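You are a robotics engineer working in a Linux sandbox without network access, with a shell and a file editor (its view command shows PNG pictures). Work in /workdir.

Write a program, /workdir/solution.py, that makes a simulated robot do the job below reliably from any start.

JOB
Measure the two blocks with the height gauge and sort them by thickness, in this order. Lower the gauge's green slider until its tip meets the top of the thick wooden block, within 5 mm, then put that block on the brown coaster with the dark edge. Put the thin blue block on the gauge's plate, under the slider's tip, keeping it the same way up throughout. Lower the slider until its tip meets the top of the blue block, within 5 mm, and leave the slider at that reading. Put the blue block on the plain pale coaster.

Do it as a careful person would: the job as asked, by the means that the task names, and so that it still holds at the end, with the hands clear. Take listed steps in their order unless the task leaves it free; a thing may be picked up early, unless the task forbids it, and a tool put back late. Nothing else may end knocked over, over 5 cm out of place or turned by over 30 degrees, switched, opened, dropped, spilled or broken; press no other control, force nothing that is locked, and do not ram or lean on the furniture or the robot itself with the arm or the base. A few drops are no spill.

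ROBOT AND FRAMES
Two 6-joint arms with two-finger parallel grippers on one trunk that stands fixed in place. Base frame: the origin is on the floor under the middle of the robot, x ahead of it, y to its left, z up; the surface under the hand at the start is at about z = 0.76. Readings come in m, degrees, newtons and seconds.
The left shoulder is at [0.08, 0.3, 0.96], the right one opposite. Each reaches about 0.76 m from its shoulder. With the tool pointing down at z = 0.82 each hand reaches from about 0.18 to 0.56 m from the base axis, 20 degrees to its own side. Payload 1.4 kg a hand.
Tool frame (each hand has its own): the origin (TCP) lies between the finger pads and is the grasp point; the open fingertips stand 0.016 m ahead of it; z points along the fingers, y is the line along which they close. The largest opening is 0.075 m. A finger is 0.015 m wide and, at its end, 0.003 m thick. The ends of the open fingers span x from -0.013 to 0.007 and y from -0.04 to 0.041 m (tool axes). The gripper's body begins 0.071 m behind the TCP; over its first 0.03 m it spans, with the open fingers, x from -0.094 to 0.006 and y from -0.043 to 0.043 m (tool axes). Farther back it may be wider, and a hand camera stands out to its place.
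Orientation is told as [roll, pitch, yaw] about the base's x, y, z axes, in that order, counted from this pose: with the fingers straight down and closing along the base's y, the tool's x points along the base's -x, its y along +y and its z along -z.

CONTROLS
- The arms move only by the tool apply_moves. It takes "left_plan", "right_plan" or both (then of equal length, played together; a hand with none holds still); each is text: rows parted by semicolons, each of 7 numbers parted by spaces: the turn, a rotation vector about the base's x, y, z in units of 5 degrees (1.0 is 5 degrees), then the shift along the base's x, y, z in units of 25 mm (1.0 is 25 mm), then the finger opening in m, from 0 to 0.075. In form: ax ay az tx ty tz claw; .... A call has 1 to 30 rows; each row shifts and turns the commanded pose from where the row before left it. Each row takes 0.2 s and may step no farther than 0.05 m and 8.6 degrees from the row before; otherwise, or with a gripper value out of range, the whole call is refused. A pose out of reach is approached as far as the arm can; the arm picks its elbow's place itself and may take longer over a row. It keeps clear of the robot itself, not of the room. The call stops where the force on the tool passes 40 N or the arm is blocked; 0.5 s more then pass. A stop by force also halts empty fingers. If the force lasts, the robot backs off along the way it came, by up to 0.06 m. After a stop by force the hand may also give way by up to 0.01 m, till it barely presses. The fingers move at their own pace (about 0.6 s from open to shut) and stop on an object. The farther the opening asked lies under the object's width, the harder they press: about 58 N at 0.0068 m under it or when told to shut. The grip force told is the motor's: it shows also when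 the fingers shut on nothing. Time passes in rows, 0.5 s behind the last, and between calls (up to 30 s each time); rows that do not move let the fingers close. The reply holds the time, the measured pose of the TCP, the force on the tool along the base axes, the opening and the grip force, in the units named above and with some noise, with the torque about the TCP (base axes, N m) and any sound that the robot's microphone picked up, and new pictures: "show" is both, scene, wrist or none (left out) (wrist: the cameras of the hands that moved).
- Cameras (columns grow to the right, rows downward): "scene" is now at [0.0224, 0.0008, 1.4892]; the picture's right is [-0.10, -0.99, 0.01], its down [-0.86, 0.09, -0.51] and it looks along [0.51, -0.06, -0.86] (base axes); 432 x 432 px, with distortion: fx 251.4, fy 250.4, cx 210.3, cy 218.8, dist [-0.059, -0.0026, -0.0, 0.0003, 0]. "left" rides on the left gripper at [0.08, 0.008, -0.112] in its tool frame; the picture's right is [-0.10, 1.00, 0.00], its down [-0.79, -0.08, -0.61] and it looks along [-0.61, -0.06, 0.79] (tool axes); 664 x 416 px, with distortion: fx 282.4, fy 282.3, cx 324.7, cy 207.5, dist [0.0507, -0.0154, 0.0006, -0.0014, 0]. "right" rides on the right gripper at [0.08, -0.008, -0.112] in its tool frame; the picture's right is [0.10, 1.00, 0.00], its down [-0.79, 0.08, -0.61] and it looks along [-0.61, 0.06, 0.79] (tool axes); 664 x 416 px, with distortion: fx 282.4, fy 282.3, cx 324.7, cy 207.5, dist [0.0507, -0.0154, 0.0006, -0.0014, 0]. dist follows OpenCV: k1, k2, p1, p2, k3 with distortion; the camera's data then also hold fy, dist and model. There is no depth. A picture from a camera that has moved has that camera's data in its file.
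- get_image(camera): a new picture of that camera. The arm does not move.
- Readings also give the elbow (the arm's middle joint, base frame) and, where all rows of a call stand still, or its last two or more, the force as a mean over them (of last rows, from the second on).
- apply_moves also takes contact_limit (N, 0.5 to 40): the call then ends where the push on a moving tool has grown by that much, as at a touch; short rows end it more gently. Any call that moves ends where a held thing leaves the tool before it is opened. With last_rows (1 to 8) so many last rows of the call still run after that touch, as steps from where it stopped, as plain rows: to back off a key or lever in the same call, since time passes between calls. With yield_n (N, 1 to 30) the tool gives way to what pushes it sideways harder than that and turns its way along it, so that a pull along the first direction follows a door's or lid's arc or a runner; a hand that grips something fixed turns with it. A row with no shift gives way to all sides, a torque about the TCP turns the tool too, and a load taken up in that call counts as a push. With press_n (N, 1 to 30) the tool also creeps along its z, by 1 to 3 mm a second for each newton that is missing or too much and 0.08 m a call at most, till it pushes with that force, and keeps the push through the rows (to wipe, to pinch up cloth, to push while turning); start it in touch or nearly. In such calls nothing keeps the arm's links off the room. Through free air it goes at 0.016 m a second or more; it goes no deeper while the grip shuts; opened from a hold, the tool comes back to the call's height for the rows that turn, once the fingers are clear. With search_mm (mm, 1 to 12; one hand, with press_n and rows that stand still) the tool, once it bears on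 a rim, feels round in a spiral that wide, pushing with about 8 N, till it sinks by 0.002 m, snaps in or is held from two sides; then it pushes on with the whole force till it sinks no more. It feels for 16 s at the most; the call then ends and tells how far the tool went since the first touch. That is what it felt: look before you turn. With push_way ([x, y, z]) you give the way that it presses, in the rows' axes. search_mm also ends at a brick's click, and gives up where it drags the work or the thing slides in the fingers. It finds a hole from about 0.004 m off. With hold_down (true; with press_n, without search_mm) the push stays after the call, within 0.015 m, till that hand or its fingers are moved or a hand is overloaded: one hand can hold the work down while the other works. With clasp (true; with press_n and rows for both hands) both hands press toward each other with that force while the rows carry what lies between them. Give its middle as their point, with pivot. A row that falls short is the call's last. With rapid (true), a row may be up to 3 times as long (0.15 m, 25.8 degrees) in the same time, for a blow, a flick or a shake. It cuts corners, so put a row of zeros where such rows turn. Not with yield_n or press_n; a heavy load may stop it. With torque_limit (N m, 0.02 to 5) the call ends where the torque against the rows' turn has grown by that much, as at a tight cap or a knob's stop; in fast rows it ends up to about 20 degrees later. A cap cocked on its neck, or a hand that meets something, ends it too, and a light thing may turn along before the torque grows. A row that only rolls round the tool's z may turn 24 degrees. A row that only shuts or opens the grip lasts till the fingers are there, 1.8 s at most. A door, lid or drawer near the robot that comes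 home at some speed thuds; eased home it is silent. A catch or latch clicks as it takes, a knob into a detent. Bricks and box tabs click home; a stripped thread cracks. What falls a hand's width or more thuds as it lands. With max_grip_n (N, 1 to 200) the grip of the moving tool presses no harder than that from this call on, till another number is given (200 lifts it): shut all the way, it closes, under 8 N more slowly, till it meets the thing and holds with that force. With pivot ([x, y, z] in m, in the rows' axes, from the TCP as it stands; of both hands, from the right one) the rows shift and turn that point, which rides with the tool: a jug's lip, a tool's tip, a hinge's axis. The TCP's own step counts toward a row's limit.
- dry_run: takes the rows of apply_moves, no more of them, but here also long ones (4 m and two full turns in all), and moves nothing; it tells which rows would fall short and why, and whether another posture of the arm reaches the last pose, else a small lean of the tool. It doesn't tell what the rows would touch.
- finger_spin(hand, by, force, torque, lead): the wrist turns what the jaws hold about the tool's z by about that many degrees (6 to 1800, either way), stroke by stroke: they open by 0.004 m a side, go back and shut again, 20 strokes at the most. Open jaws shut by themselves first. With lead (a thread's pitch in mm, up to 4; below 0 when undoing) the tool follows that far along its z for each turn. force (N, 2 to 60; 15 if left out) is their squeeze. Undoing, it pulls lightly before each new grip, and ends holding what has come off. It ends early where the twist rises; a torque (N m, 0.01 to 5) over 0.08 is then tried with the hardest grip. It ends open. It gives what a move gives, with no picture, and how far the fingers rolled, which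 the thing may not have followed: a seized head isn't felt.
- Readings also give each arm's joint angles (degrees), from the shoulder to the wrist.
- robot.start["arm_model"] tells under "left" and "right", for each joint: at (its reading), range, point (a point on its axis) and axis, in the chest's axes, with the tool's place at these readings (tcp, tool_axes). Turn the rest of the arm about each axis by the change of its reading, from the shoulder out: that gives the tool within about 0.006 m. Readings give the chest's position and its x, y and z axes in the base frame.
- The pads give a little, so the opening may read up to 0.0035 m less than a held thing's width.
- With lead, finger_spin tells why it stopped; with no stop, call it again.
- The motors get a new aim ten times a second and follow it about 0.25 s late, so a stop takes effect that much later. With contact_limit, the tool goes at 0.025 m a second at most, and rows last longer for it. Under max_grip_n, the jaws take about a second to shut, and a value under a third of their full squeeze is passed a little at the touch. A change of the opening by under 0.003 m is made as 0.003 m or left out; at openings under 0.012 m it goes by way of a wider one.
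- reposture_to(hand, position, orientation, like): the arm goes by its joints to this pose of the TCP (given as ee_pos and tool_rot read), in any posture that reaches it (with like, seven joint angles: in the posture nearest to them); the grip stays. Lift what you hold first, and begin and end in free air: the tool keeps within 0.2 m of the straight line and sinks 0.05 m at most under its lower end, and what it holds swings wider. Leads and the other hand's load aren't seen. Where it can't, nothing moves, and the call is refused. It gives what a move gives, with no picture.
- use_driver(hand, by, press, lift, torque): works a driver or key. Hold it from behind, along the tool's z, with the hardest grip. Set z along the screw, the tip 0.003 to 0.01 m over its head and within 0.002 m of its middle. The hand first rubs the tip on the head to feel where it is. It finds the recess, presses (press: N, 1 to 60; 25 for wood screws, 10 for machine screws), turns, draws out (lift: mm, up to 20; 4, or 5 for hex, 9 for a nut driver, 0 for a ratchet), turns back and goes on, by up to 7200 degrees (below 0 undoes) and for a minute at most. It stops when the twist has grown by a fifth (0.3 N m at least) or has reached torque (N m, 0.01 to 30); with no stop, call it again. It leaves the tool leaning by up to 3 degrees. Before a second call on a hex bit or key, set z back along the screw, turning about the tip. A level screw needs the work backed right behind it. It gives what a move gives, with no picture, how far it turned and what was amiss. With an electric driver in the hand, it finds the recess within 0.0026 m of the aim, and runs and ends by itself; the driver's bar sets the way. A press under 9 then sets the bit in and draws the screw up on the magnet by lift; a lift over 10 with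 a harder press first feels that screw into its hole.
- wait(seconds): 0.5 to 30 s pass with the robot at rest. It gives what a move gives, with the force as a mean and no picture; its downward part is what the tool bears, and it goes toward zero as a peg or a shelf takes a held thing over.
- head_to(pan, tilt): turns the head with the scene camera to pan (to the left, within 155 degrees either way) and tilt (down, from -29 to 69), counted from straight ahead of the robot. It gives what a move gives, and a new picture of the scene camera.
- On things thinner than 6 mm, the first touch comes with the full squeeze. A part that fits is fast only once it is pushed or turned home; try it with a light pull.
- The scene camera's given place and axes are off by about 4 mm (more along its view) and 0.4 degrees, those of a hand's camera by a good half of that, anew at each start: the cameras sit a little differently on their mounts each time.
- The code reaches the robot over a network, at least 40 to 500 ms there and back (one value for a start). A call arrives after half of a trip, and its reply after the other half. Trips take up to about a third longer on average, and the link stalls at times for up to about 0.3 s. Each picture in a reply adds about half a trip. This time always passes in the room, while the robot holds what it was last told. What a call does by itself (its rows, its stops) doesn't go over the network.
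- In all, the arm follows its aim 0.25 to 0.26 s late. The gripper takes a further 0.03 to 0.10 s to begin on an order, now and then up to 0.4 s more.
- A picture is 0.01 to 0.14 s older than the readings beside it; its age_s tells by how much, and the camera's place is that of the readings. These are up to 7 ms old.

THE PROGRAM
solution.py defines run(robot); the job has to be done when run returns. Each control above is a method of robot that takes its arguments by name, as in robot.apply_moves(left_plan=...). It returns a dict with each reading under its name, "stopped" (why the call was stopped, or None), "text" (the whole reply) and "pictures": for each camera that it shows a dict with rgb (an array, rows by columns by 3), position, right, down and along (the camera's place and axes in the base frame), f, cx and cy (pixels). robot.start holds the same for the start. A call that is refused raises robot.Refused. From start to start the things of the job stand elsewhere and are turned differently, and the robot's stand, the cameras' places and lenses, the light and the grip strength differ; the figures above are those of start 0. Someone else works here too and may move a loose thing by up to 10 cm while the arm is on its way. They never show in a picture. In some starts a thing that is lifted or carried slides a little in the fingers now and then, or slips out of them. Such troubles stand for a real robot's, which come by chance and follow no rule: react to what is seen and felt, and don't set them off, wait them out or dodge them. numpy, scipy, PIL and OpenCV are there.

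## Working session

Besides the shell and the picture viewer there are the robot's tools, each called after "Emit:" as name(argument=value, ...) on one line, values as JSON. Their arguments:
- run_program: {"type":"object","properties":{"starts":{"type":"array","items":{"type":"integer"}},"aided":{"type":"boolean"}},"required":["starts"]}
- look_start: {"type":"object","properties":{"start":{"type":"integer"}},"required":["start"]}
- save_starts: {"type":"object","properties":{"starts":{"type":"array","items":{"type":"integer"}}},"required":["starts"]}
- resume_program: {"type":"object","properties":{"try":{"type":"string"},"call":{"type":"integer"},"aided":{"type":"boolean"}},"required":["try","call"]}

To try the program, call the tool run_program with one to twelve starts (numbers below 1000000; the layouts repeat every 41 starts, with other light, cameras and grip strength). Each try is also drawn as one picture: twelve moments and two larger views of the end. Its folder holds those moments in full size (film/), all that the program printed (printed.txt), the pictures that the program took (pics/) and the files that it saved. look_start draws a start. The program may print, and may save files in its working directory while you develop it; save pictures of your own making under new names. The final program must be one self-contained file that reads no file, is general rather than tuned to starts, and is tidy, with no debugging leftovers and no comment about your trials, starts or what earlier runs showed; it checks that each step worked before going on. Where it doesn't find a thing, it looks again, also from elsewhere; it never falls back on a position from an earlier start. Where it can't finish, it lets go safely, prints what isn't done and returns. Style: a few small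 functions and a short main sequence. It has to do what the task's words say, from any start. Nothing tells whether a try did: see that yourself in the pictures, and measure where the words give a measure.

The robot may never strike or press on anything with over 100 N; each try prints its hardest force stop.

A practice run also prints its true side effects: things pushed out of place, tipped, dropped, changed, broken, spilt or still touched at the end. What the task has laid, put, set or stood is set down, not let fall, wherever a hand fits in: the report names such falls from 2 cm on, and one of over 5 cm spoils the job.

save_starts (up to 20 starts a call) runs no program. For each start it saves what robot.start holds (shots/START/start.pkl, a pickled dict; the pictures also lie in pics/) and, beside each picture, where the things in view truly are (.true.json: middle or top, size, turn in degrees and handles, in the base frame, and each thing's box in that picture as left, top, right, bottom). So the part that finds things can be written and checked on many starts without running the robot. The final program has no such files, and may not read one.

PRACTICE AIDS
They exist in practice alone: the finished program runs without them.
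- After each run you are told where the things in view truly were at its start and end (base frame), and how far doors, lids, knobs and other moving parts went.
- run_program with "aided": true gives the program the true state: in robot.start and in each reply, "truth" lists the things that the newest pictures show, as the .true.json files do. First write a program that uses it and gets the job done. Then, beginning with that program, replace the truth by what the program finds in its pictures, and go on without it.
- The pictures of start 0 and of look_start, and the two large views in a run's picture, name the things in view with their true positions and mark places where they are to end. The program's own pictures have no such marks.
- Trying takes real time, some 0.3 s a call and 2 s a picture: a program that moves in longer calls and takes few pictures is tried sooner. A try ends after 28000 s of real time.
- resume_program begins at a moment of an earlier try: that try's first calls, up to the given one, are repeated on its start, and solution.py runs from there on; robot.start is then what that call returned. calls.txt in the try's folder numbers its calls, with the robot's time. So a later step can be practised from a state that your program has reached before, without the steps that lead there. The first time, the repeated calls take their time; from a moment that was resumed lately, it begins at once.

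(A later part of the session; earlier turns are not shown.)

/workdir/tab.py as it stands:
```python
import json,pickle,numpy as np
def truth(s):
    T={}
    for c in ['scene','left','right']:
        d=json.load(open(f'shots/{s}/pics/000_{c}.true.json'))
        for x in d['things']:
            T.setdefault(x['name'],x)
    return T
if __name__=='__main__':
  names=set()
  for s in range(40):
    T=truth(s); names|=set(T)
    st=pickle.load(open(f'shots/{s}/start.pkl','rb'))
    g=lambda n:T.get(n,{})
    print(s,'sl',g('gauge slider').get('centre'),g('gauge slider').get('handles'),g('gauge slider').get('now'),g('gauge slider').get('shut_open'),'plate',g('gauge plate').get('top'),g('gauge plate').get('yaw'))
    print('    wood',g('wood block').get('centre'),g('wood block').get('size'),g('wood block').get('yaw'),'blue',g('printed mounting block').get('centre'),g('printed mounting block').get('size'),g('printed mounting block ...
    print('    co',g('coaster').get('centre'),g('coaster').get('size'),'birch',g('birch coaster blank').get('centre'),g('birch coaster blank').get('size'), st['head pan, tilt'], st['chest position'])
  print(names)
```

View /workdir/m0.png

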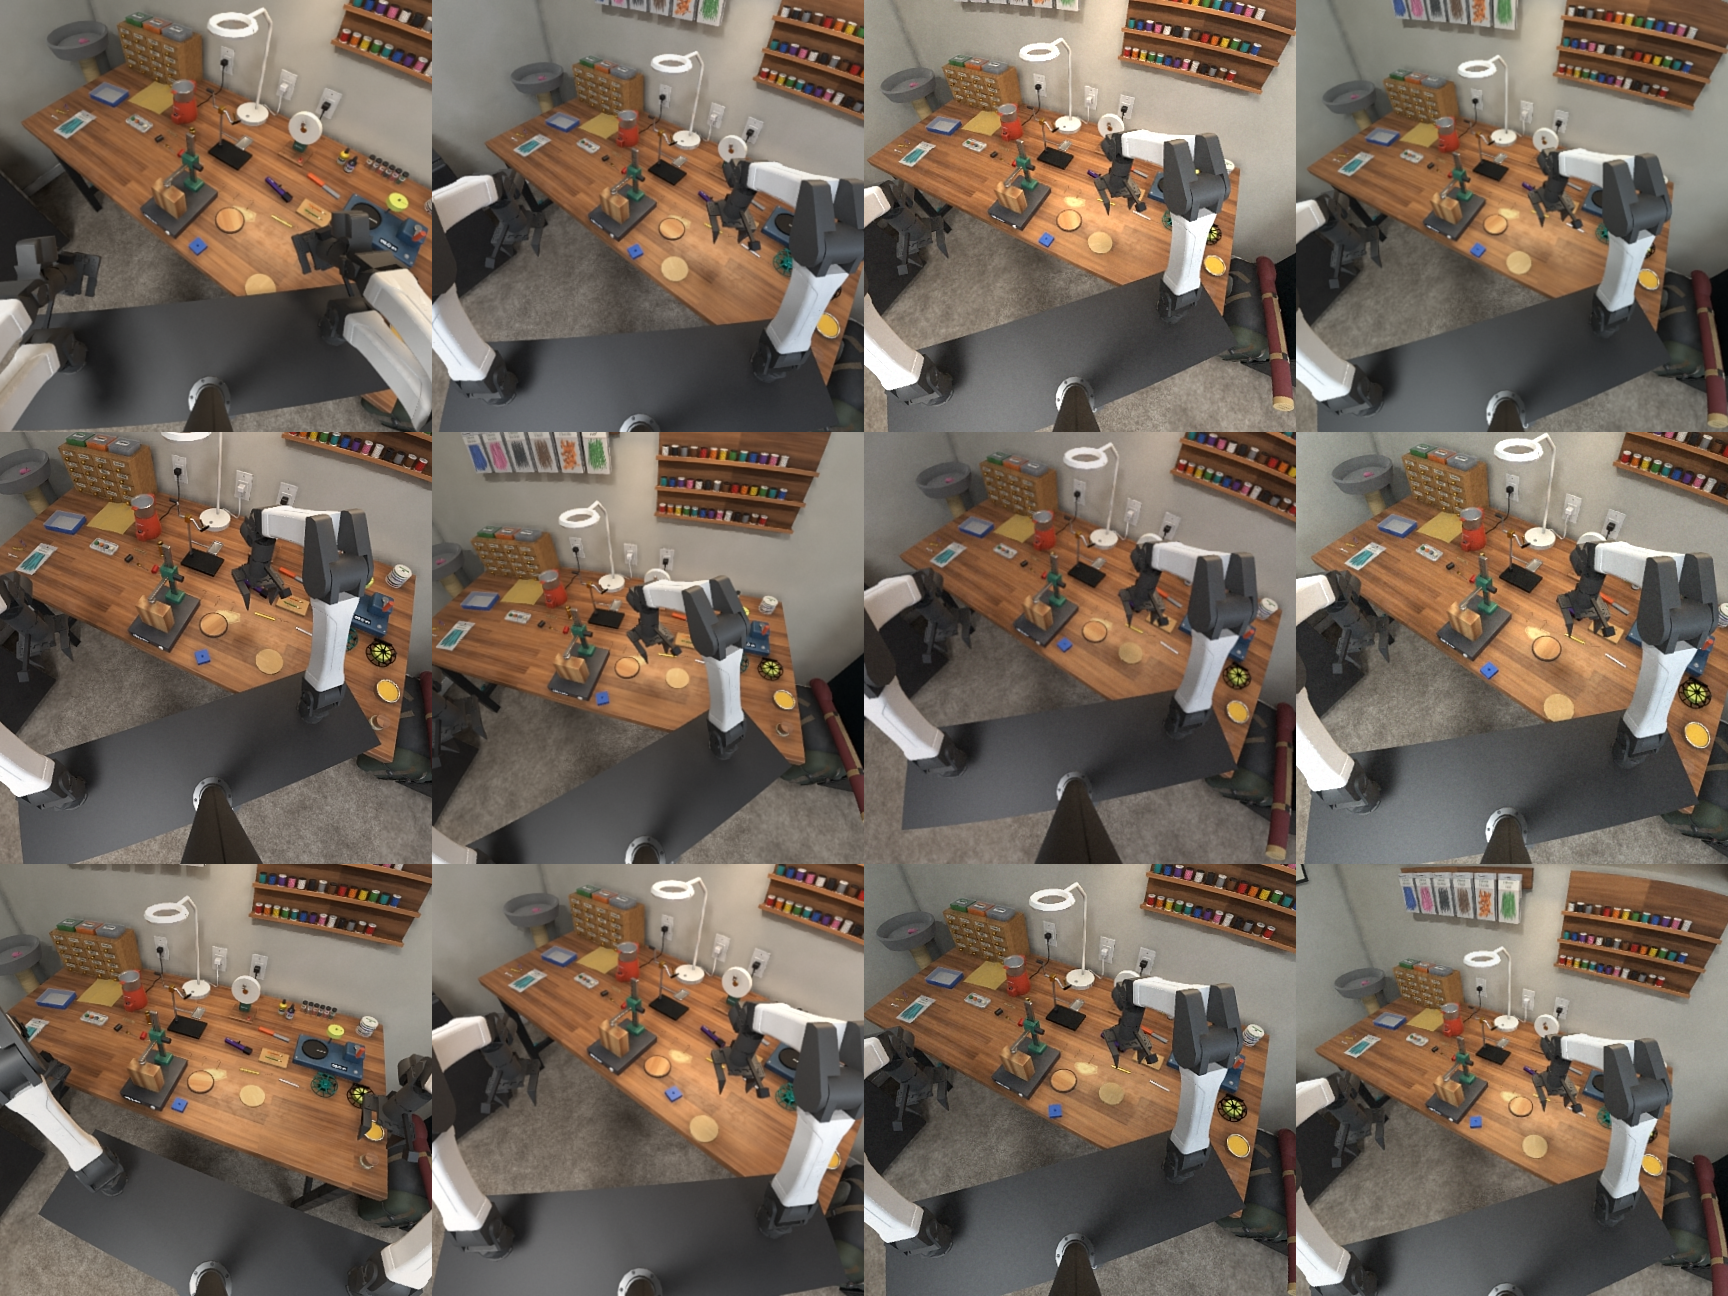

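```bash
cd /workdir; python3 -c "
from PIL import Image
import json
from tab import truth
W=Image.new('RGB',(1600,1200))
for i,s in enumerate([0,2,4,7,8,14,20,35,9,13,25,38]):
    T=truth(s); 
    d=json.load(open(f'shots/{s}/pics/000_scene.true.json'))
    b=[x for x in d['things'] if x['name']=='wood block'][0]['box']
    cx,cy=(b[0]+b[2])//2+12,(b[1]+b[3])//2-10
    W.paste(Image.open(f'shots/{s}/pics/000_scene.png').crop((cx-60,cy-60,cx+60,cy+60)).resize((400,400),Image.LANCZOS),(400*(i%4),400*(i//4)))
W.save('z.png')
for s in range(40):
    T=truth(s)
    for n in ['height gauge','blue block hole neck']:
        if n in T: print(s,T[n])
import pickle
for s in range(40):
    st=pickle.load(open(f'shots/{s}/start.pkl','rb'))
    print(s,st['left_ee_pos'],st['left_tool_rot'],st['right_ee_pos'],st['right_tool_rot'],st['right_joint angles'], st['pictures']['scene']['rgb'].shape, st['pictures']['scene']['f'], st['pictures']['right']['rgb'].shape,st['pictures']['right']['f'],st['pictures']['right']['model'])
"
```

```text
2 {'name': 'blue block hole neck', 'centre': [0.422, -0.043, 0.771], 'moves': 'slides', 'axis': [0.0, 0.0, -1.0], 'now': -0.0, 'shut_open': [0.0, 0.005]}
3 {'name': 'blue block hole neck', 'centre': [0.427, -0.035, 0.771], 'moves': 'slides', 'axis': [0.0, 0.0, -1.0], 'now': -0.0, 'shut_open': [0.0, 0.005]}
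4 {'name': 'blue block hole neck', 'centre': [0.332, -0.096, 0.771], 'moves': 'slides', 'axis': [0.0, 0.0, -1.0], 'now': -0.0, 'shut_open': [0.0, 0.005]}
5 {'name': 'blue block hole neck', 'centre': [0.402, -0.083, 0.771], 'moves': 'slides', 'axis': [0.0, 0.0, -1.0], 'now': -0.0, 'shut_open': [0.0, 0.005]}
6 {'name': 'blue block hole neck', 'centre': [0.418, -0.039, 0.771], 'moves': 'slides', 'axis': [0.0, 0.0, -1.0], 'now': -0.0, 'shut_open': [0.0, 0.005]}
8 {'name': 'height gauge', 'centre': [0.43, 0.4, 0.89], 'size': [0.16, 0.22, 0.26], 'yaw': -90.0, 'tilt': 0, 'foot_top_z': [0.76, 1.02], 'box': [120, 146, 188, 247]}
9 {'name': 'blue block hole neck', 'centre': [0.467, -0.146, 0.771], 'moves': 'slides', 'axis': [0.0, 0.0, -1.0], 'now': -0.0, 'shut_open': [0.0, 0.005]}
12 {'name': 'blue block hole neck', 'centre': [0.377, -0.122, 0.771], 'moves': 'slides', 'axis': [0.0, 0.0, -1.0], 'now': -0.0, 'shut_open': [0.0, 0.005]}
13 {'name': 'blue block hole neck', 'centre': [0.404, -0.121, 0.771], 'moves': 'slides', 'axis': [0.0, 0.0, -1.0], 'now': -0.0, 'shut_open': [0.0, 0.005]}
14 {'name': 'height gauge', 'centre': [0.58, 0.2, 0.89], 'size': [0.16, 0.22, 0.26], 'yaw': -90.0, 'tilt': 0, 'foot_top_z': [0.76, 1.02], 'box': [138, 150, 192, 247]}
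14 {'name': 'blue block hole neck', 'centre': [0.494, 0.009, 0.771], 'moves': 'slides', 'axis': [0.0, 0.0, -1.0], 'now': -0.0, 'shut_open': [0.0, 0.005]}
15 {'name': 'blue block hole neck', 'centre': [0.422, -0.032, 0.771], 'moves': 'slides', 'axis': [0.0, 0.0, -1.0], 'now': -0.0, 'shut_open': [0.0, 0.005]}
17 {'name': 'blue block hole neck', 'centre': [0.525, -0.018, 0.771], 'moves': 'slides', 'axis': [0.0, 0.0, -1.0], 'now': -0.0, 'shut_open': [0.0, 0.005]}
18 {'name': 'blue block hole neck', 'centre': [0.537, -0.027, 0.771], 'moves': 'slides', 'axis': [0.0, 0.0, -1.0], 'now': -0.0, 'shut_open': [0.0, 0.005]}
20 {'name': 'height gauge', 'centre': [0.53, 0.25, 0.89], 'size': [0.16, 0.22, 0.26], 'yaw': -90.0, 'tilt': 0, 'foot_top_z': [0.76, 1.02], 'box': [124, 196, 179, 286]}
20 {'name': 'blue block hole neck', 'centre': [0.429, 0.111, 0.771], 'moves': 'slides', 'axis': [0.0, 0.0, -1.0], 'now': 0.0, 'shut_open': [0.0, 0.005]}
25 {'name': 'blue block hole neck', 'centre': [0.362, -0.168, 0.771], 'moves': 'slides', 'axis': [0.0, 0.0, -1.0], 'now': -0.0, 'shut_open': [0.0, 0.005]}
26 {'name': 'blue block hole neck', 'centre': [0.412, -0.095, 0.771], 'moves': 'slides', 'axis': [0.0, 0.0, -1.0], 'now': -0.0, 'shut_open': [0.0, 0.005]}
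27 {'name': 'blue block hole neck', 'centre': [0.432, -0.084, 0.771], 'moves': 'slides', 'axis': [0.0, 0.0, -1.0], 'now': -0.0, 'shut_open': [0.0, 0.005]}
28 {'name': 'blue block hole neck', 'centre': [0.418, -0.064, 0.771], 'moves': 'slides', 'axis': [0.0, 0.0, -1.0], 'now': -0.0, 'shut_open': [0.0, 0.005]}
29 {'name': 'blue block hole neck', 'centre': [0.367, -0.097, 0.771], 'moves': 'slides', 'axis': [0.0, 0.0, -1.0], 'now': -0.0, 'shut_open': [0.0, 0.005]}
31 {'name': 'blue block hole neck', 'centre': [0.412, -0.052, 0.771], 'moves': 'slides', 'axis': [0.0, 0.0, -1.0], 'now': -0.0, 'shut_open': [0.0, 0.005]}
32 {'name': 'blue block hole neck', 'centre': [0.385, -0.095, 0.771], 'moves': 'slides', 'axis': [0.0, 0.0, -1.0], 'now': -0.0, 'shut_open': [0.0, 0.005]}
33 {'name': 'blue block hole neck', 'centre': [0.371, -0.191, 0.771], 'moves': 'slides', 'axis': [0.0, 0.0, -1.0], 'now': -0.0, 'shut_open': [0.0, 0.005]}
34 {'name': 'blue block hole neck', 'centre': [0.505, -0.13, 0.771], 'moves': 'slides', 'axis': [0.0, 0.0, -1.0], 'now': -0.0, 'shut_open': [0.0, 0.005]}
35 {'name': 'height gauge', 'centre': [0.58, 0.2, 0.89], 'size': [0.16, 0.22, 0.26], 'yaw': -90.0, 'tilt': 0, 'foot_top_z': [0.76, 1.02], 'box': [145, 142, 194, 230]}
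35 {'name': 'blue block hole neck', 'centre': [0.501, 0.009, 0.771], 'moves': 'slides', 'axis': [0.0, 0.0, -1.0], 'now': -0.0, 'shut_open': [0.0, 0.005]}
38 {'name': 'blue block hole neck', 'centre': [0.379, -0.076, 0.771], 'moves': 'slides', 'axis': [0.0, 0.0, -1.0], 'now': -0.0, 'shut_open': [0.0, 0.005]}
0 [0.2387, 0.313, 0.8696] [12.7, -36.9, -19.6] [0.2418, -0.3125, 0.8729] [-12.9, -37.4, 20.3] [0.3, -51.6, 0.0, 164.1, 28.2, 90.5, -15.7] (432, 432, 3) 251.4 (416, 664, 3) 282.4 radial
1 [0.3942, 0.3033, 0.8889] [0.6, 0.6, 0.0] [0.3956, -0.2998, 0.8839] [0.6, 0.3, 0.1] [-0.3, 26.8, 0.0, 93.5, 60.0, 89.4, -0.3] (432, 432, 3) 238.2 (416, 664, 3) 282.4 radial
2 [0.3979, 0.3013, 0.8852] [-0.4, -0.2, 0.0] [0.3974, -0.3001, 0.8846] [-0.3, -0.1, 0.5] [0.2, 26.8, 0.0, 93.2, 59.9, 90.3, -0.3] (432, 432, 3) 224.0 (416, 664, 3) 282.4 radial
3 [0.396, 0.3021, 0.8893] [0.1, 0.1, 0.0] [0.3977, -0.2998, 0.887] [-0.4, 0.0, 0.6] [0.3, 26.8, 0.0, 92.7, 60.5, 90.4, -0.3] (432, 432, 3) 223.9 (416, 664, 3) 282.4 radial
4 [0.3965, 0.3001, 0.8868] [0.4, 0.1, -0.5] [0.3974, -0.3029, 0.8833] [-0.4, -0.2, 0.0] [-0.3, 26.8, 0.0, 93.6, 59.5, 90.4, -0.3] (432, 432, 3) 242.7 (416, 664, 3) 282.4 radial
5 [0.3977, 0.3023, 0.8854] [0.3, -0.3, 0.0] [0.3973, -0.3002, 0.8844] [-0.4, 0.0, 0.5] [0.2, 26.8, 0.0, 93.3, 59.9, 90.4, -0.3] (432, 432, 3) 224.3 (416, 664, 3) 282.4 radial
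6 [0.3962, 0.3028, 0.8903] [0.4, 0.2, -0.1] [0.3982, -0.2996, 0.8844] [-0.4, -0.2, 0.5] [0.2, 26.8, 0.0, 93.2, 59.7, 90.4, -0.2] (432, 432, 3) 220.8 (416, 664, 3) 282.4 radial
7 [0.3981, 0.3025, 0.8852] [0.4, -0.3, -0.1] [0.3974, -0.2999, 0.8846] [-0.4, -0.1, 0.5] [0.3, 26.8, 0.0, 93.2, 59.9, 90.4, -0.2] (432, 432, 3) 250.7 (416, 664, 3) 282.4 radial
8 [0.1891, 0.6237, 0.8864] [0.4, -0.5, 0.1] [0.3984, -0.3008, 0.8845] [0.4, -0.2, 0.0] [-0.3, 26.8, 0.0, 93.2, 59.7, 89.6, -0.3] (432, 432, 3) 243.6 (416, 664, 3) 282.4 radial
9 [0.3984, 0.301, 0.886] [-0.4, -0.4, 0.1] [0.3975, -0.3004, 0.8847] [0.4, -0.2, 0.1] [-0.2, 26.7, 0.0, 93.3, 59.8, 89.6, -0.3] (432, 432, 3) 258.2 (416, 664, 3) 282.4 radial
10 [0.3951, 0.3, 0.8896] [0.5, 0.3, -0.5] [0.3981, -0.3027, 0.8847] [-0.3, -0.2, 0.1] [-0.3, 26.7, 0.0, 93.3, 59.7, 90.3, -0.3] (432, 432, 3) 234.4 (416, 664, 3) 282.4 radial
11 [0.3974, 0.2974, 0.8848] [-0.3, -0.1, -0.7] [0.3943, -0.3008, 0.884] [0.4, 0.6, 0.0] [-0.3, 26.8, 0.0, 93.5, 60.3, 89.6, -0.3] (432, 432, 3) 219.0 (416, 664, 3) 282.4 radial
12 [0.3986, 0.3, 0.8855] [0.3, -0.3, -0.5] [0.3973, -0.2998, 0.8846] [-0.4, 0.0, 0.6] [0.3, 26.8, 0.0, 93.3, 59.9, 90.4, -0.3] (432, 432, 3) 245.3 (416, 664, 3) 282.4 radial
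13 [0.3972, 0.3004, 0.8864] [-0.4, -0.2, 0.0] [0.3993, -0.3008, 0.885] [0.4, -0.6, 0.0] [-0.3, 26.7, 0.0, 93.2, 59.5, 89.6, -0.4] (432, 432, 3) 263.2 (416, 664, 3) 282.4 radial
14 [0.3988, 0.2973, 0.8866] [-0.4, -0.4, -0.5] [0.3997, -0.3, 0.8858] [-0.4, -0.7, 0.5] [0.2, 26.6, 0.0, 93.2, 59.5, 90.4, -0.3] (432, 432, 3) 249.6 (416, 664, 3) 282.4 radial
15 [0.3931, 0.3005, 0.8911] [0.1, 1.0, -0.2] [0.3969, -0.3026, 0.8837] [-0.3, 0.0, 0.1] [-0.2, 26.8, 0.0, 93.4, 59.8, 90.3, -0.3] (432, 432, 3) 242.7 (416, 664, 3) 282.4 radial
16 [0.3989, 0.2996, 0.8846] [0.3, -0.4, -0.5] [0.3969, -0.2994, 0.8842] [-0.3, 0.1, 0.5] [0.3, 26.8, 0.0, 93.3, 60.0, 90.3, -0.3] (432, 432, 3) 246.8 (416, 664, 3) 282.4 radial
17 [0.3979, 0.2975, 0.8841] [-0.4, -0.1, -0.5] [0.3992, -0.3033, 0.8837] [-0.5, -0.5, -0.1] [-0.3, 26.8, 0.0, 93.3, 59.4, 90.5, -0.2] (432, 432, 3) 241.4 (416, 664, 3) 282.4 radial
18 [0.3973, 0.2975, 0.8847] [-0.3, -0.1, -0.5] [0.3973, -0.3026, 0.8842] [-0.3, -0.1, 0.0] [-0.3, 26.8, 0.0, 93.4, 59.7, 90.3, -0.3] (432, 432, 3) 242.1 (416, 664, 3) 282.4 radial
19 [0.3984, 0.3024, 0.8846] [0.5, -0.5, -0.2] [0.3975, -0.3021, 0.8839] [0.0, -0.2, 0.1] [-0.3, 26.8, 0.0, 93.4, 59.6, 90.0, -0.4] (432, 432, 3) 247.2 (416, 664, 3) 282.4 radial
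20 [0.3997, 0.2985, 0.8857] [-0.4, -0.8, -0.5] [0.3978, -0.2995, 0.8843] [0.4, -0.2, 0.2] [-0.1, 26.8, 0.0, 93.3, 59.7, 89.6, -0.2] (432, 432, 3) 230.1 (416, 664, 3) 282.4 radial
21 [0.3975, 0.2994, 0.8852] [0.2, -0.1, -0.6] [0.3989, -0.2992, 0.8847] [-0.4, -0.4, 0.6] [0.3, 26.8, 0.0, 93.2, 59.7, 90.4, -0.2] (432, 432, 3) 220.4 (416, 664, 3) 282.4 radial
22 [0.2442, 0.3135, 0.8761] [13.8, -37.8, -20.9] [0.2452, -0.3118, 0.8761] [-12.9, -38.3, 20.0] [0.4, -51.4, 0.0, 163.7, 27.6, 90.5, -15.2] (432, 432, 3) 221.6 (416, 664, 3) 282.4 radial
23 [0.3979, 0.3027, 0.8854] [0.3, -0.3, 0.0] [0.398, -0.2994, 0.8847] [-0.4, -0.2, 0.6] [0.3, 26.8, 0.0, 93.3, 59.8, 90.4, -0.3] (432, 432, 3) 229.7 (416, 664, 3) 282.4 radial
24 [0.3982, 0.3003, 0.8847] [0.4, -0.2, -0.4] [0.3975, -0.2993, 0.8843] [-0.3, -0.1, 0.6] [0.3, 26.8, 0.0, 93.2, 59.8, 90.3, -0.3] (432, 432, 3) 246.5 (416, 664, 3) 282.4 radial
25 [0.3983, 0.3, 0.8855] [0.4, -0.4, -0.5] [0.3972, -0.303, 0.8844] [-0.4, -0.1, 0.0] [-0.3, 26.7, 0.0, 93.4, 59.8, 90.4, -0.3] (432, 432, 3) 221.1 (416, 664, 3) 282.4 radial
26 [0.3972, 0.2999, 0.8915] [0.5, 0.0, -0.5] [0.3991, -0.3012, 0.889] [0.3, -0.3, -0.1] [-0.3, 26.6, 0.0, 92.4, 60.7, 89.7, -0.2] (432, 432, 3) 223.6 (416, 664, 3) 282.4 radial
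27 [0.3981, 0.3001, 0.885] [-0.5, -0.3, -0.1] [0.3964, -0.3028, 0.884] [-0.4, 0.1, 0.1] [-0.2, 26.8, 0.0, 93.4, 59.9, 90.4, -0.3] (432, 432, 3) 241.4 (416, 664, 3) 282.4 radial
28 [0.3987, 0.297, 0.8851] [-0.5, -0.4, -0.5] [0.3979, -0.3002, 0.8842] [-0.3, -0.2, 0.3] [0.1, 26.8, 0.0, 93.3, 59.8, 90.3, -0.2] (432, 432, 3) 240.3 (416, 664, 3) 282.4 radial
29 [0.3968, 0.3, 0.8857] [0.4, 0.0, -0.5] [0.3981, -0.3004, 0.8845] [0.3, -0.3, 0.1] [-0.2, 26.8, 0.0, 93.2, 59.7, 89.7, -0.2] (432, 432, 3) 228.6 (416, 664, 3) 282.4 radial
30 [0.2463, 0.3135, 0.8774] [13.8, -38.2, -20.7] [0.2411, -0.3127, 0.8709] [-13.4, -37.2, 21.0] [0.4, -51.6, 0.0, 164.5, 27.9, 90.6, -16.3] (432, 432, 3) 238.7 (416, 664, 3) 282.4 radial
31 [0.3979, 0.3004, 0.8849] [-0.5, -0.3, 0.0] [0.3957, -0.3003, 0.8848] [0.5, 0.4, 0.1] [-0.2, 26.8, 0.0, 93.3, 60.2, 89.5, -0.3] (432, 432, 3) 220.4 (416, 664, 3) 282.4 radial
32 [0.3976, 0.301, 0.8853] [-0.3, -0.2, 0.1] [0.3976, -0.2995, 0.8841] [-0.3, -0.1, 0.5] [0.3, 26.8, 0.0, 93.2, 59.8, 90.3, -0.2] (432, 432, 3) 233.5 (416, 664, 3) 282.4 radial
33 [0.3978, 0.2984, 0.8849] [-0.4, -0.2, -0.4] [0.3971, -0.3026, 0.8839] [-0.4, 0.0, 0.0] [-0.2, 26.8, 0.0, 93.4, 59.8, 90.4, -0.2] (432, 432, 3) 221.4 (416, 664, 3) 282.4 radial
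34 [0.3982, 0.3, 0.8855] [0.4, -0.3, -0.5] [0.3986, -0.3015, 0.8842] [0.2, -0.4, 0.0] [-0.3, 26.8, 0.0, 93.3, 59.5, 89.8, -0.3] (432, 432, 3) 263.1 (416, 664, 3) 282.4 radial
35 [0.3974, 0.3029, 0.8847] [0.3, -0.1, 0.0] [0.3986, -0.3029, 0.8839] [-0.4, -0.3, 0.0] [-0.3, 26.9, 0.0, 93.3, 59.5, 90.4, -0.3] (432, 432, 3) 222.2 (416, 664, 3) 282.4 radial
36 [0.3943, 0.2998, 0.8906] [0.4, 0.7, -0.5] [0.3978, -0.2994, 0.8847] [-0.3, -0.2, 0.6] [0.3, 26.8, 0.0, 93.2, 59.8, 90.3, -0.3] (432, 432, 3) 224.1 (416, 664, 3) 282.4 radial
37 [0.4001, 0.3006, 0.8862] [-0.4, -0.7, 0.1] [0.3991, -0.2993, 0.8845] [-0.4, -0.5, 0.6] [0.3, 26.8, 0.0, 93.2, 59.5, 90.4, -0.2] (432, 432, 3) 237.9 (416, 664, 3) 282.4 radial
38 [0.3991, 0.3004, 0.886] [-0.5, -0.5, -0.1] [0.3994, -0.2996, 0.8847] [-0.3, -0.6, 0.5] [0.2, 26.8, 0.0, 93.2, 59.5, 90.3, -0.3] (432, 432, 3) 236.3 (416, 664, 3) 282.4 radial
39 [0.397, 0.3003, 0.8855] [0.4, 0.0, -0.4] [0.3979, -0.3007, 0.8847] [0.3, -0.2, -0.1] [-0.2, 26.8, 0.0, 93.3, 59.8, 89.7, -0.2] (432, 432, 3) 222.7 (416, 664, 3) 282.4 radial
```

View /workdir/z.png

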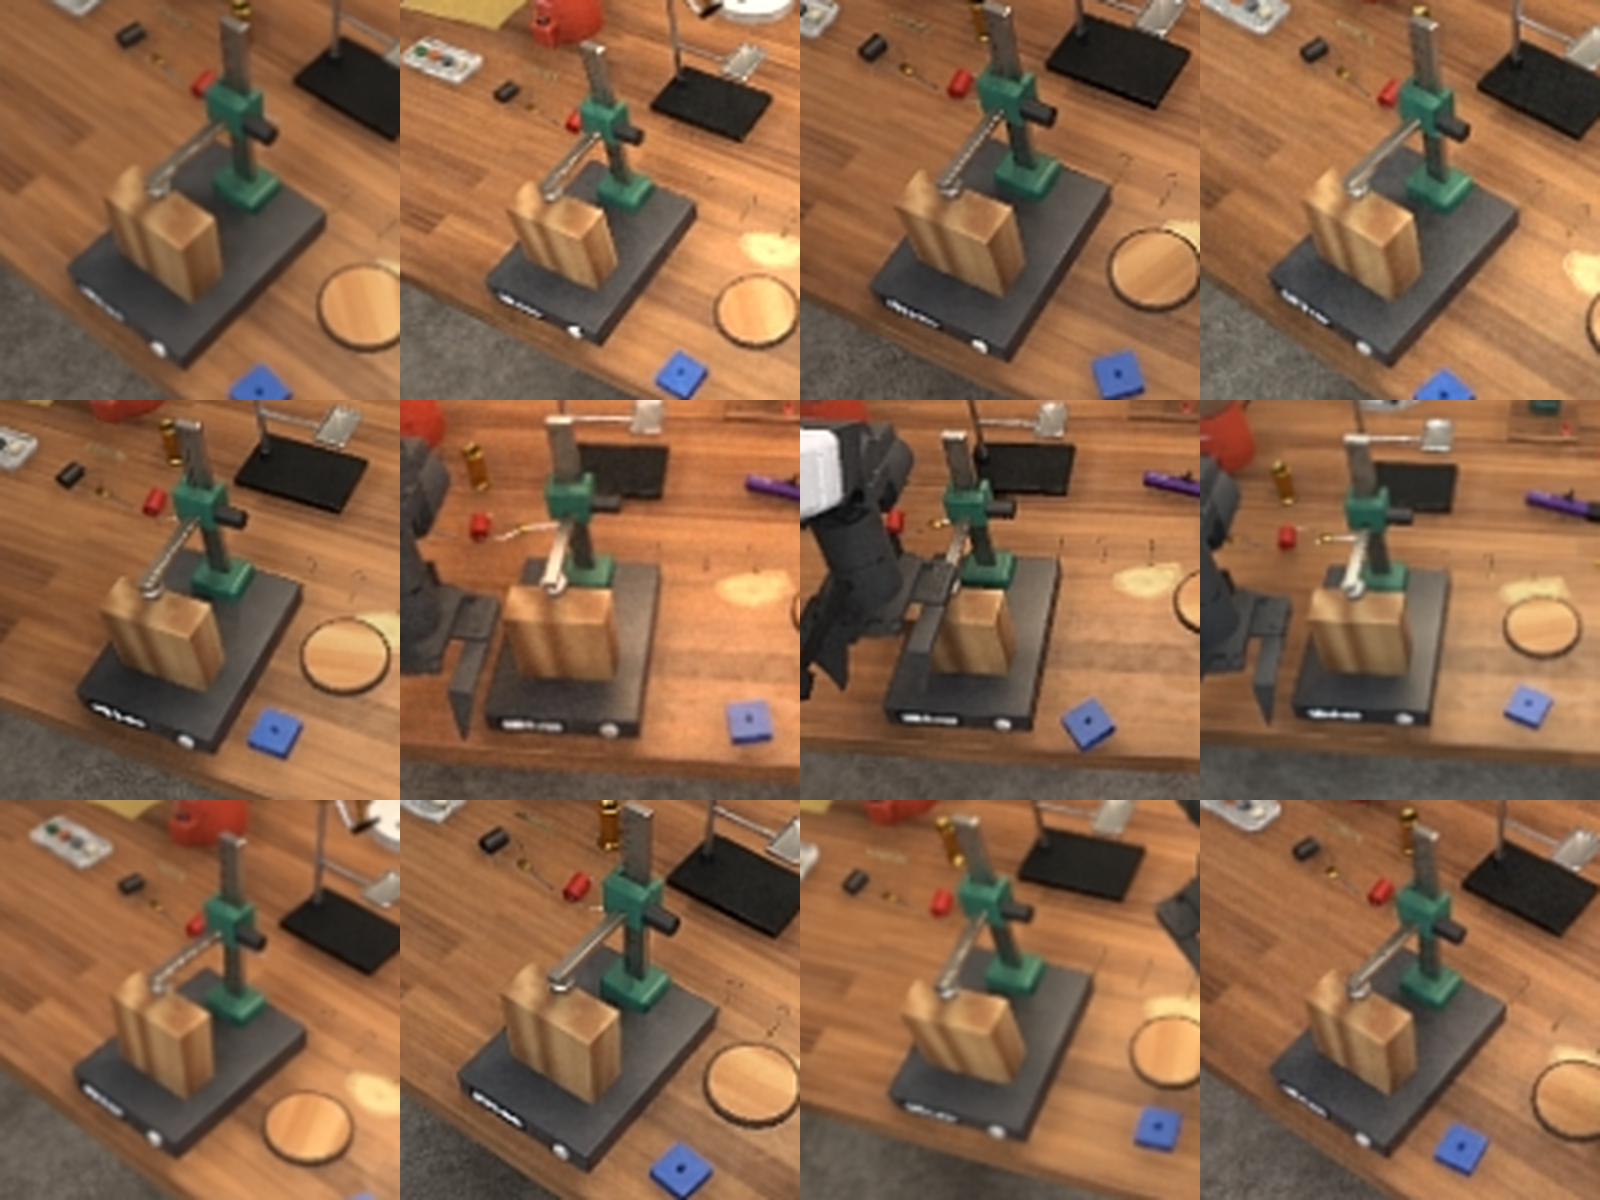

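```bash
cd /workdir; cat > k0.py <<'E'
import pickle,numpy as np
np.set_printoptions(precision=4,suppress=True,linewidth=160)
for s in (1,8):
    st=pickle.load(open(f'shots/{s}/start.pkl','rb'))
    for h in ('left','right'):
        m=st['arm_model'][h]
        print(s,h)
        for k,v in m.items(): print('  ',k,v)
    print(st['text'])
    for c,p in st['pictures'].items(): print(c,{a:(b if a!='rgb' else b.shape) for a,b in p.items()})
E
python3 k0.py; python3 -c "import cv2,scipy,numpy;print(cv2.__version__,scipy.__version__,numpy.__version__)"; pip list 2>/dev/null; free -g
```

```text
1 left
   at [-0.25, 26.5, 0.0, 92.76, 61.32, 90.58, -0.26]
   range [[-148.0, 173.0], [-88.0, 118.0], [0.0, 0.0], [2.0, 175.0], [-88.0, 88.0], [2.0, 178.0], [-118.0, 118.0]]
   point [[0.06, 0.3, -0.0409], [0.08, 0.3001, 0.0], [0.08, 0.3001, 0.0], [0.1978, 0.3006, 0.2363], [0.4409, 0.3016, 0.1689], [0.4796, 0.3018, 0.0945], [0.4398, 0.302, 0.0596]]
   axis [[0.0, 0.0, -1.0], [-0.0043, 1.0, 0.0], [0.0, 0.0, 0.0], [-0.0043, 1.0, 0.0], [-0.0043, 1.0, 0.0], [0.9999, 0.0043, -0.0101], [0.0102, -0.0101, 0.9999]]
   slides [False, False, False, False, False, False, False]
   tcp [0.3944, 0.3033, -0.071]
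   tool_axes [[-1.0, 0.0002, 0.0102], [0.0003, 0.9999, 0.0101], [-0.0102, 0.0101, -0.9999]]
1 right
   at [-0.27, 26.83, 0.0, 93.45, 60.05, 89.4, -0.32]
   range [[-148.0, 173.0], [-88.0, 118.0], [0.0, 0.0], [2.0, 175.0], [-88.0, 88.0], [2.0, 178.0], [-118.0, 118.0]]
   point [[0.06, -0.3, -0.0409], [0.08, -0.3001, 0.0], [0.08, -0.3001, 0.0], [0.1991, -0.3006, 0.2356], [0.441, -0.3017, 0.1639], [0.48, -0.3019, 0.0896], [0.4403, -0.3014, 0.0546]]
   axis [[0.0, 0.0, 1.0], [0.0046, 1.0, 0.0], [0.0, 0.0, 0.0], [0.0046, 1.0, 0.0], [0.0046, 1.0, 0.0], [-1.0, 0.0046, 0.0058], [-0.0057, 0.0106, -0.9999]]
   slides [False, False, False, False, False, False, False]
   tcp [0.3956, -0.3, -0.0762]
   tool_axes [[-1.0, -0.001, 0.0057], [-0.0009, 0.9999, 0.0106], [-0.0057, 0.0106, -0.9999]]
t: 0.0
left_ee_pos: [0.3942, 0.3033, 0.8889]
left_tool_rot: [0.6, 0.6, 0.0]
left_contact_force: [-0.8, 0.2, 0.5]
left_wrist_torque: [0.01, 0.06, -0.02]
left_gripper_width: 0.075
left_grip_force: 0.0
left_joint angles: [-0.2, 26.5, 0.0, 92.8, 61.3, 90.6, -0.3]
left_elbow: [0.1979, 0.3011, 1.196]
right_ee_pos: [0.3956, -0.2998, 0.8839]
right_tool_rot: [0.6, 0.3, 0.1]
right_contact_force: [-0.8, -0.4, -0.2]
right_wrist_torque: [-0.02, -0.02, -0.04]
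right_gripper_width: 0.075
right_grip_force: 0.0
right_joint angles: [-0.3, 26.8, 0.0, 93.5, 60.0, 89.4, -0.3]
right_elbow: [0.199, -0.3011, 1.196]
chest position: [-0.0001, -0.0, 0.9599]
chest axes: [[1.0, 0.0, 0.0], [0.0, 1.0, 0.0], [0.0, 0.0, 1.0]]
head pan, tilt: [-4.5, 52.2]
scene {'position': array([ 0.0295, -0.0059,  1.4982]), 'right': array([-0.0784, -0.9969,  0.    ]), 'down': array([-0.7879,  0.062 , -0.6127]), 'along': array([ 0.6108, -0.048 , -0.7903]), 'f': 238.2, 'cx': 210.3, 'cy': 218.8, 'fy': 237.3, 'dist': array([-0.059 , -0.0026, -0.    ,  0.0003,  0.    ]), 'model': 'radial', 'age_s': 0.028, 'rgb': (432, 432, 3)}
right {'position': array([ 0.3157, -0.3095,  0.9967]), 'right': array([-0.0986,  0.9951,  0.0125]), 'down': array([0.7902, 0.0707, 0.6087]), 'along': array([ 0.6048,  0.0698, -0.7933]), 'f': 282.4, 'cx': 324.7, 'cy': 207.5, 'fy': 282.3, 'dist': array([ 0.0507, -0.0154,  0.0006, -0.0014,  0.    ]), 'model': 'radial', 'age_s': 0.048, 'rgb': (416, 664, 3)}
left {'position': array([0.3161, 0.3113, 1.0018]), 'right': array([0.0977, 0.9952, 0.0107]), 'down': array([ 0.7931, -0.0844,  0.6033]), 'along': array([ 0.6012, -0.0505, -0.7975]), 'f': 282.4, 'cx': 324.7, 'cy': 207.5, 'fy': 282.3, 'dist': array([ 0.0507, -0.0154,  0.0006, -0.0014,  0.    ]), 'model': 'radial', 'age_s': 0.051, 'rgb': (416, 664, 3)}
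8 left
   at [-62.0, 23.23, 0.0, 97.95, 58.26, 89.71, -61.86]
   range [[-148.0, 173.0], [-88.0, 118.0], [0.0, 0.0], [2.0, 175.0], [-88.0, 88.0], [2.0, 178.0], [-118.0, 118.0]]
   point [[0.06, 0.3, -0.0409], [0.0694, 0.3176, 0.0], [0.0694, 0.3176, 0.0], [0.1183, 0.4096, 0.2426], [0.2313, 0.6221, 0.1671], [0.2501, 0.6576, 0.0935], [0.2319, 0.623, 0.0578]]
   axis [[0.0, 0.0, -1.0], [-0.883, 0.4694, 0.0], [0.0, 0.0, 0.0], [-0.883, 0.4694, 0.0], [-0.883, 0.4694, 0.0], [0.4694, 0.8829, 0.0097], [-0.009, -0.0062, 0.9999]]
   slides [False, False, False, False, False, False, False]
   tcp [0.1891, 0.6237, -0.0736]
   tool_axes [[-1.0, -0.0025, -0.0091], [-0.0026, 1.0, 0.0062], [0.009, 0.0062, -0.9999]]
8 right
   at [-0.27, 26.78, 0.0, 93.22, 59.75, 89.6, -0.27]
   range [[-148.0, 173.0], [-88.0, 118.0], [0.0, 0.0], [2.0, 175.0], [-88.0, 88.0], [2.0, 178.0], [-118.0, 118.0]]
   point [[0.06, -0.3, -0.0409], [0.08, -0.3001, 0.0], [0.08, -0.3001, 0.0], [0.199, -0.3006, 0.2357], [0.4411, -0.3017, 0.1651], [0.4809, -0.302, 0.0913], [0.4416, -0.3015, 0.0558]]
   axis [[0.0, 0.0, 1.0], [0.0047, 1.0, 0.0], [0.0, 0.0, 0.0], [0.0047, 1.0, 0.0], [0.0047, 1.0, 0.0], [-1.0, 0.0047, -0.0043], [0.0043, 0.0069, -1.0]]
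   slides [False, False, False, False, False, False, False]
   tcp [0.3982, -0.3006, -0.0754]
   tool_axes [[-1.0, 0.0, -0.0043], [-0.0001, 1.0, 0.0069], [0.0043, 0.0069, -1.0]]
t: 0.0
left_ee_pos: [0.1891, 0.6237, 0.8864]
left_tool_rot: [0.4, -0.5, 0.1]
left_contact_force: [0.2, -1.1, 0.7]
left_wrist_torque: [0.01, 0.01, -0.01]
left_gripper_width: 0.0751
left_grip_force: 0.0
left_joint angles: [-62.0, 23.2, 0.0, 97.9, 58.3, 89.7, -61.9]
left_elbow: [0.1179, 0.41, 1.203]
right_ee_pos: [0.3984, -0.3008, 0.8845]
right_tool_rot: [0.4, -0.2, 0.0]
right_contact_force: [0.0, 0.1, 0.0]
right_wrist_torque: [0.06, 0.01, 0.02]
right_gripper_width: 0.0751
right_grip_force: 0.1
right_joint angles: [-0.3, 26.8, 0.0, 93.2, 59.7, 89.6, -0.3]
right_elbow: [0.1989, -0.3011, 1.1959]
chest position: [-0.0, -0.0, 0.9599]
chest axes: [[1.0, 0.0, 0.0], [0.0, 1.0, 0.0], [0.0, 0.0, 1.0]]
head pan, tilt: [21.4, 55.5]
scene {'position': array([0.0213, 0.0263, 1.494 ]), 'right': array([ 0.3646, -0.9312,  0.    ]), 'down': array([-0.7672, -0.3004, -0.5666]), 'along': array([ 0.5276,  0.2066, -0.824 ]), 'f': 243.6, 'cx': 210.3, 'cy': 218.8, 'fy': 242.6, 'dist': array([-0.059 , -0.0026, -0.    ,  0.0003,  0.    ]), 'model': 'radial', 'age_s': 0.126, 'rgb': (432, 432, 3)}
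right {'position': array([ 0.3187, -0.3096,  0.9967]), 'right': array([-0.0972,  0.9952,  0.006 ]), 'down': array([0.7842, 0.0729, 0.6163]), 'along': array([ 0.613 ,  0.0646, -0.7875]), 'f': 282.4, 'cx': 324.7, 'cy': 207.5, 'fy': 282.3, 'dist': array([ 0.0507, -0.0154,  0.0006, -0.0014,  0.    ]), 'model': 'radial', 'age_s': 0.107, 'rgb': (416, 664, 3)}
left {'position': array([0.1079, 0.6302, 0.9976]), 'right': array([0.0949, 0.9955, 0.0068]), 'down': array([ 0.7813, -0.0787,  0.6191]), 'along': array([ 0.6169, -0.0534, -0.7853]), 'f': 282.4, 'cx': 324.7, 'cy': 207.5, 'fy': 282.3, 'dist': array([ 0.0507, -0.0154,  0.0006, -0.0014,  0.    ]), 'model': 'radial', 'age_s': 0.115, 'rgb': (416, 664, 3)}
4.12.0 1.16.1 2.3.5
               total        used        free      shared  buff/cache   available
Mem:               3           0           3           0           0           3
Swap:              0           0           0
```

Emit:
look_start(start=40)

```text
t: 0.0
left_ee_pos: [0.3979, 0.2998, 0.8857]
left_tool_rot: [0.5, -0.3, -0.5]
left_contact_force: [0.5, 0.3, 0.4]
left_wrist_torque: [0.0, 0.05, 0.0]
left_gripper_width: 0.0749
left_grip_force: 0.1
left_joint angles: [0.3, 26.6, 0.0, 93.2, 59.9, 90.5, -0.2]
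left_elbow: [0.1981, 0.299, 1.1959]
right_ee_pos: [0.3938, -0.2996, 0.8846]
right_tool_rot: [-0.4, 0.8, 0.6]
right_contact_force: [-0.4, 0.6, 0.3]
right_wrist_torque: [-0.03, 0.0, 0.01]
right_gripper_width: 0.0749
right_grip_force: 0.1
right_joint angles: [0.3, 26.8, 0.0, 93.3, 60.6, 90.4, -0.3]
right_elbow: [0.199, -0.299, 1.1962]
chest position: [-0.0001, 0.0001, 0.9598]
chest axes: [[1.0, 0.0, 0.0], [0.0, 1.0, 0.0], [0.0, 0.0, 1.0]]
head pan, tilt: [-25.0, 57.6]
pictures: runs/003_start40/pics/000_scene.png, runs/003_start40/pics/000_right.png, runs/003_start40/pics/000_left.png
```

View /workdir/runs/003_start40/pics/000_scene.png

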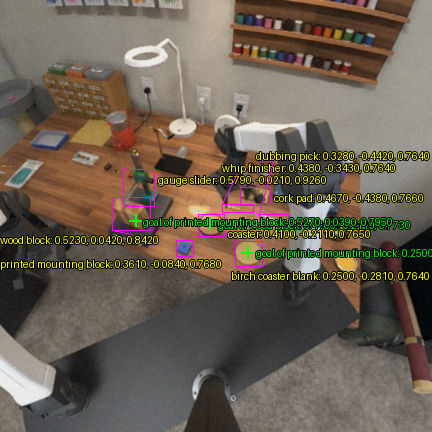

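```bash
cd /workdir; python3 -c "
from PIL import Image
W=Image.new('RGB',(664*2,416*3))
for i,(s,c) in enumerate([(1,'right'),(1,'left'),(14,'left'),(20,'left'),(25,'right'),(8,'left')]):
    W.paste(Image.open(f'shots/{s}/pics/000_{c}.png'),(664*(i%2),416*(i//2)))
W.save('z.png')"
```

```text
(no output)
```

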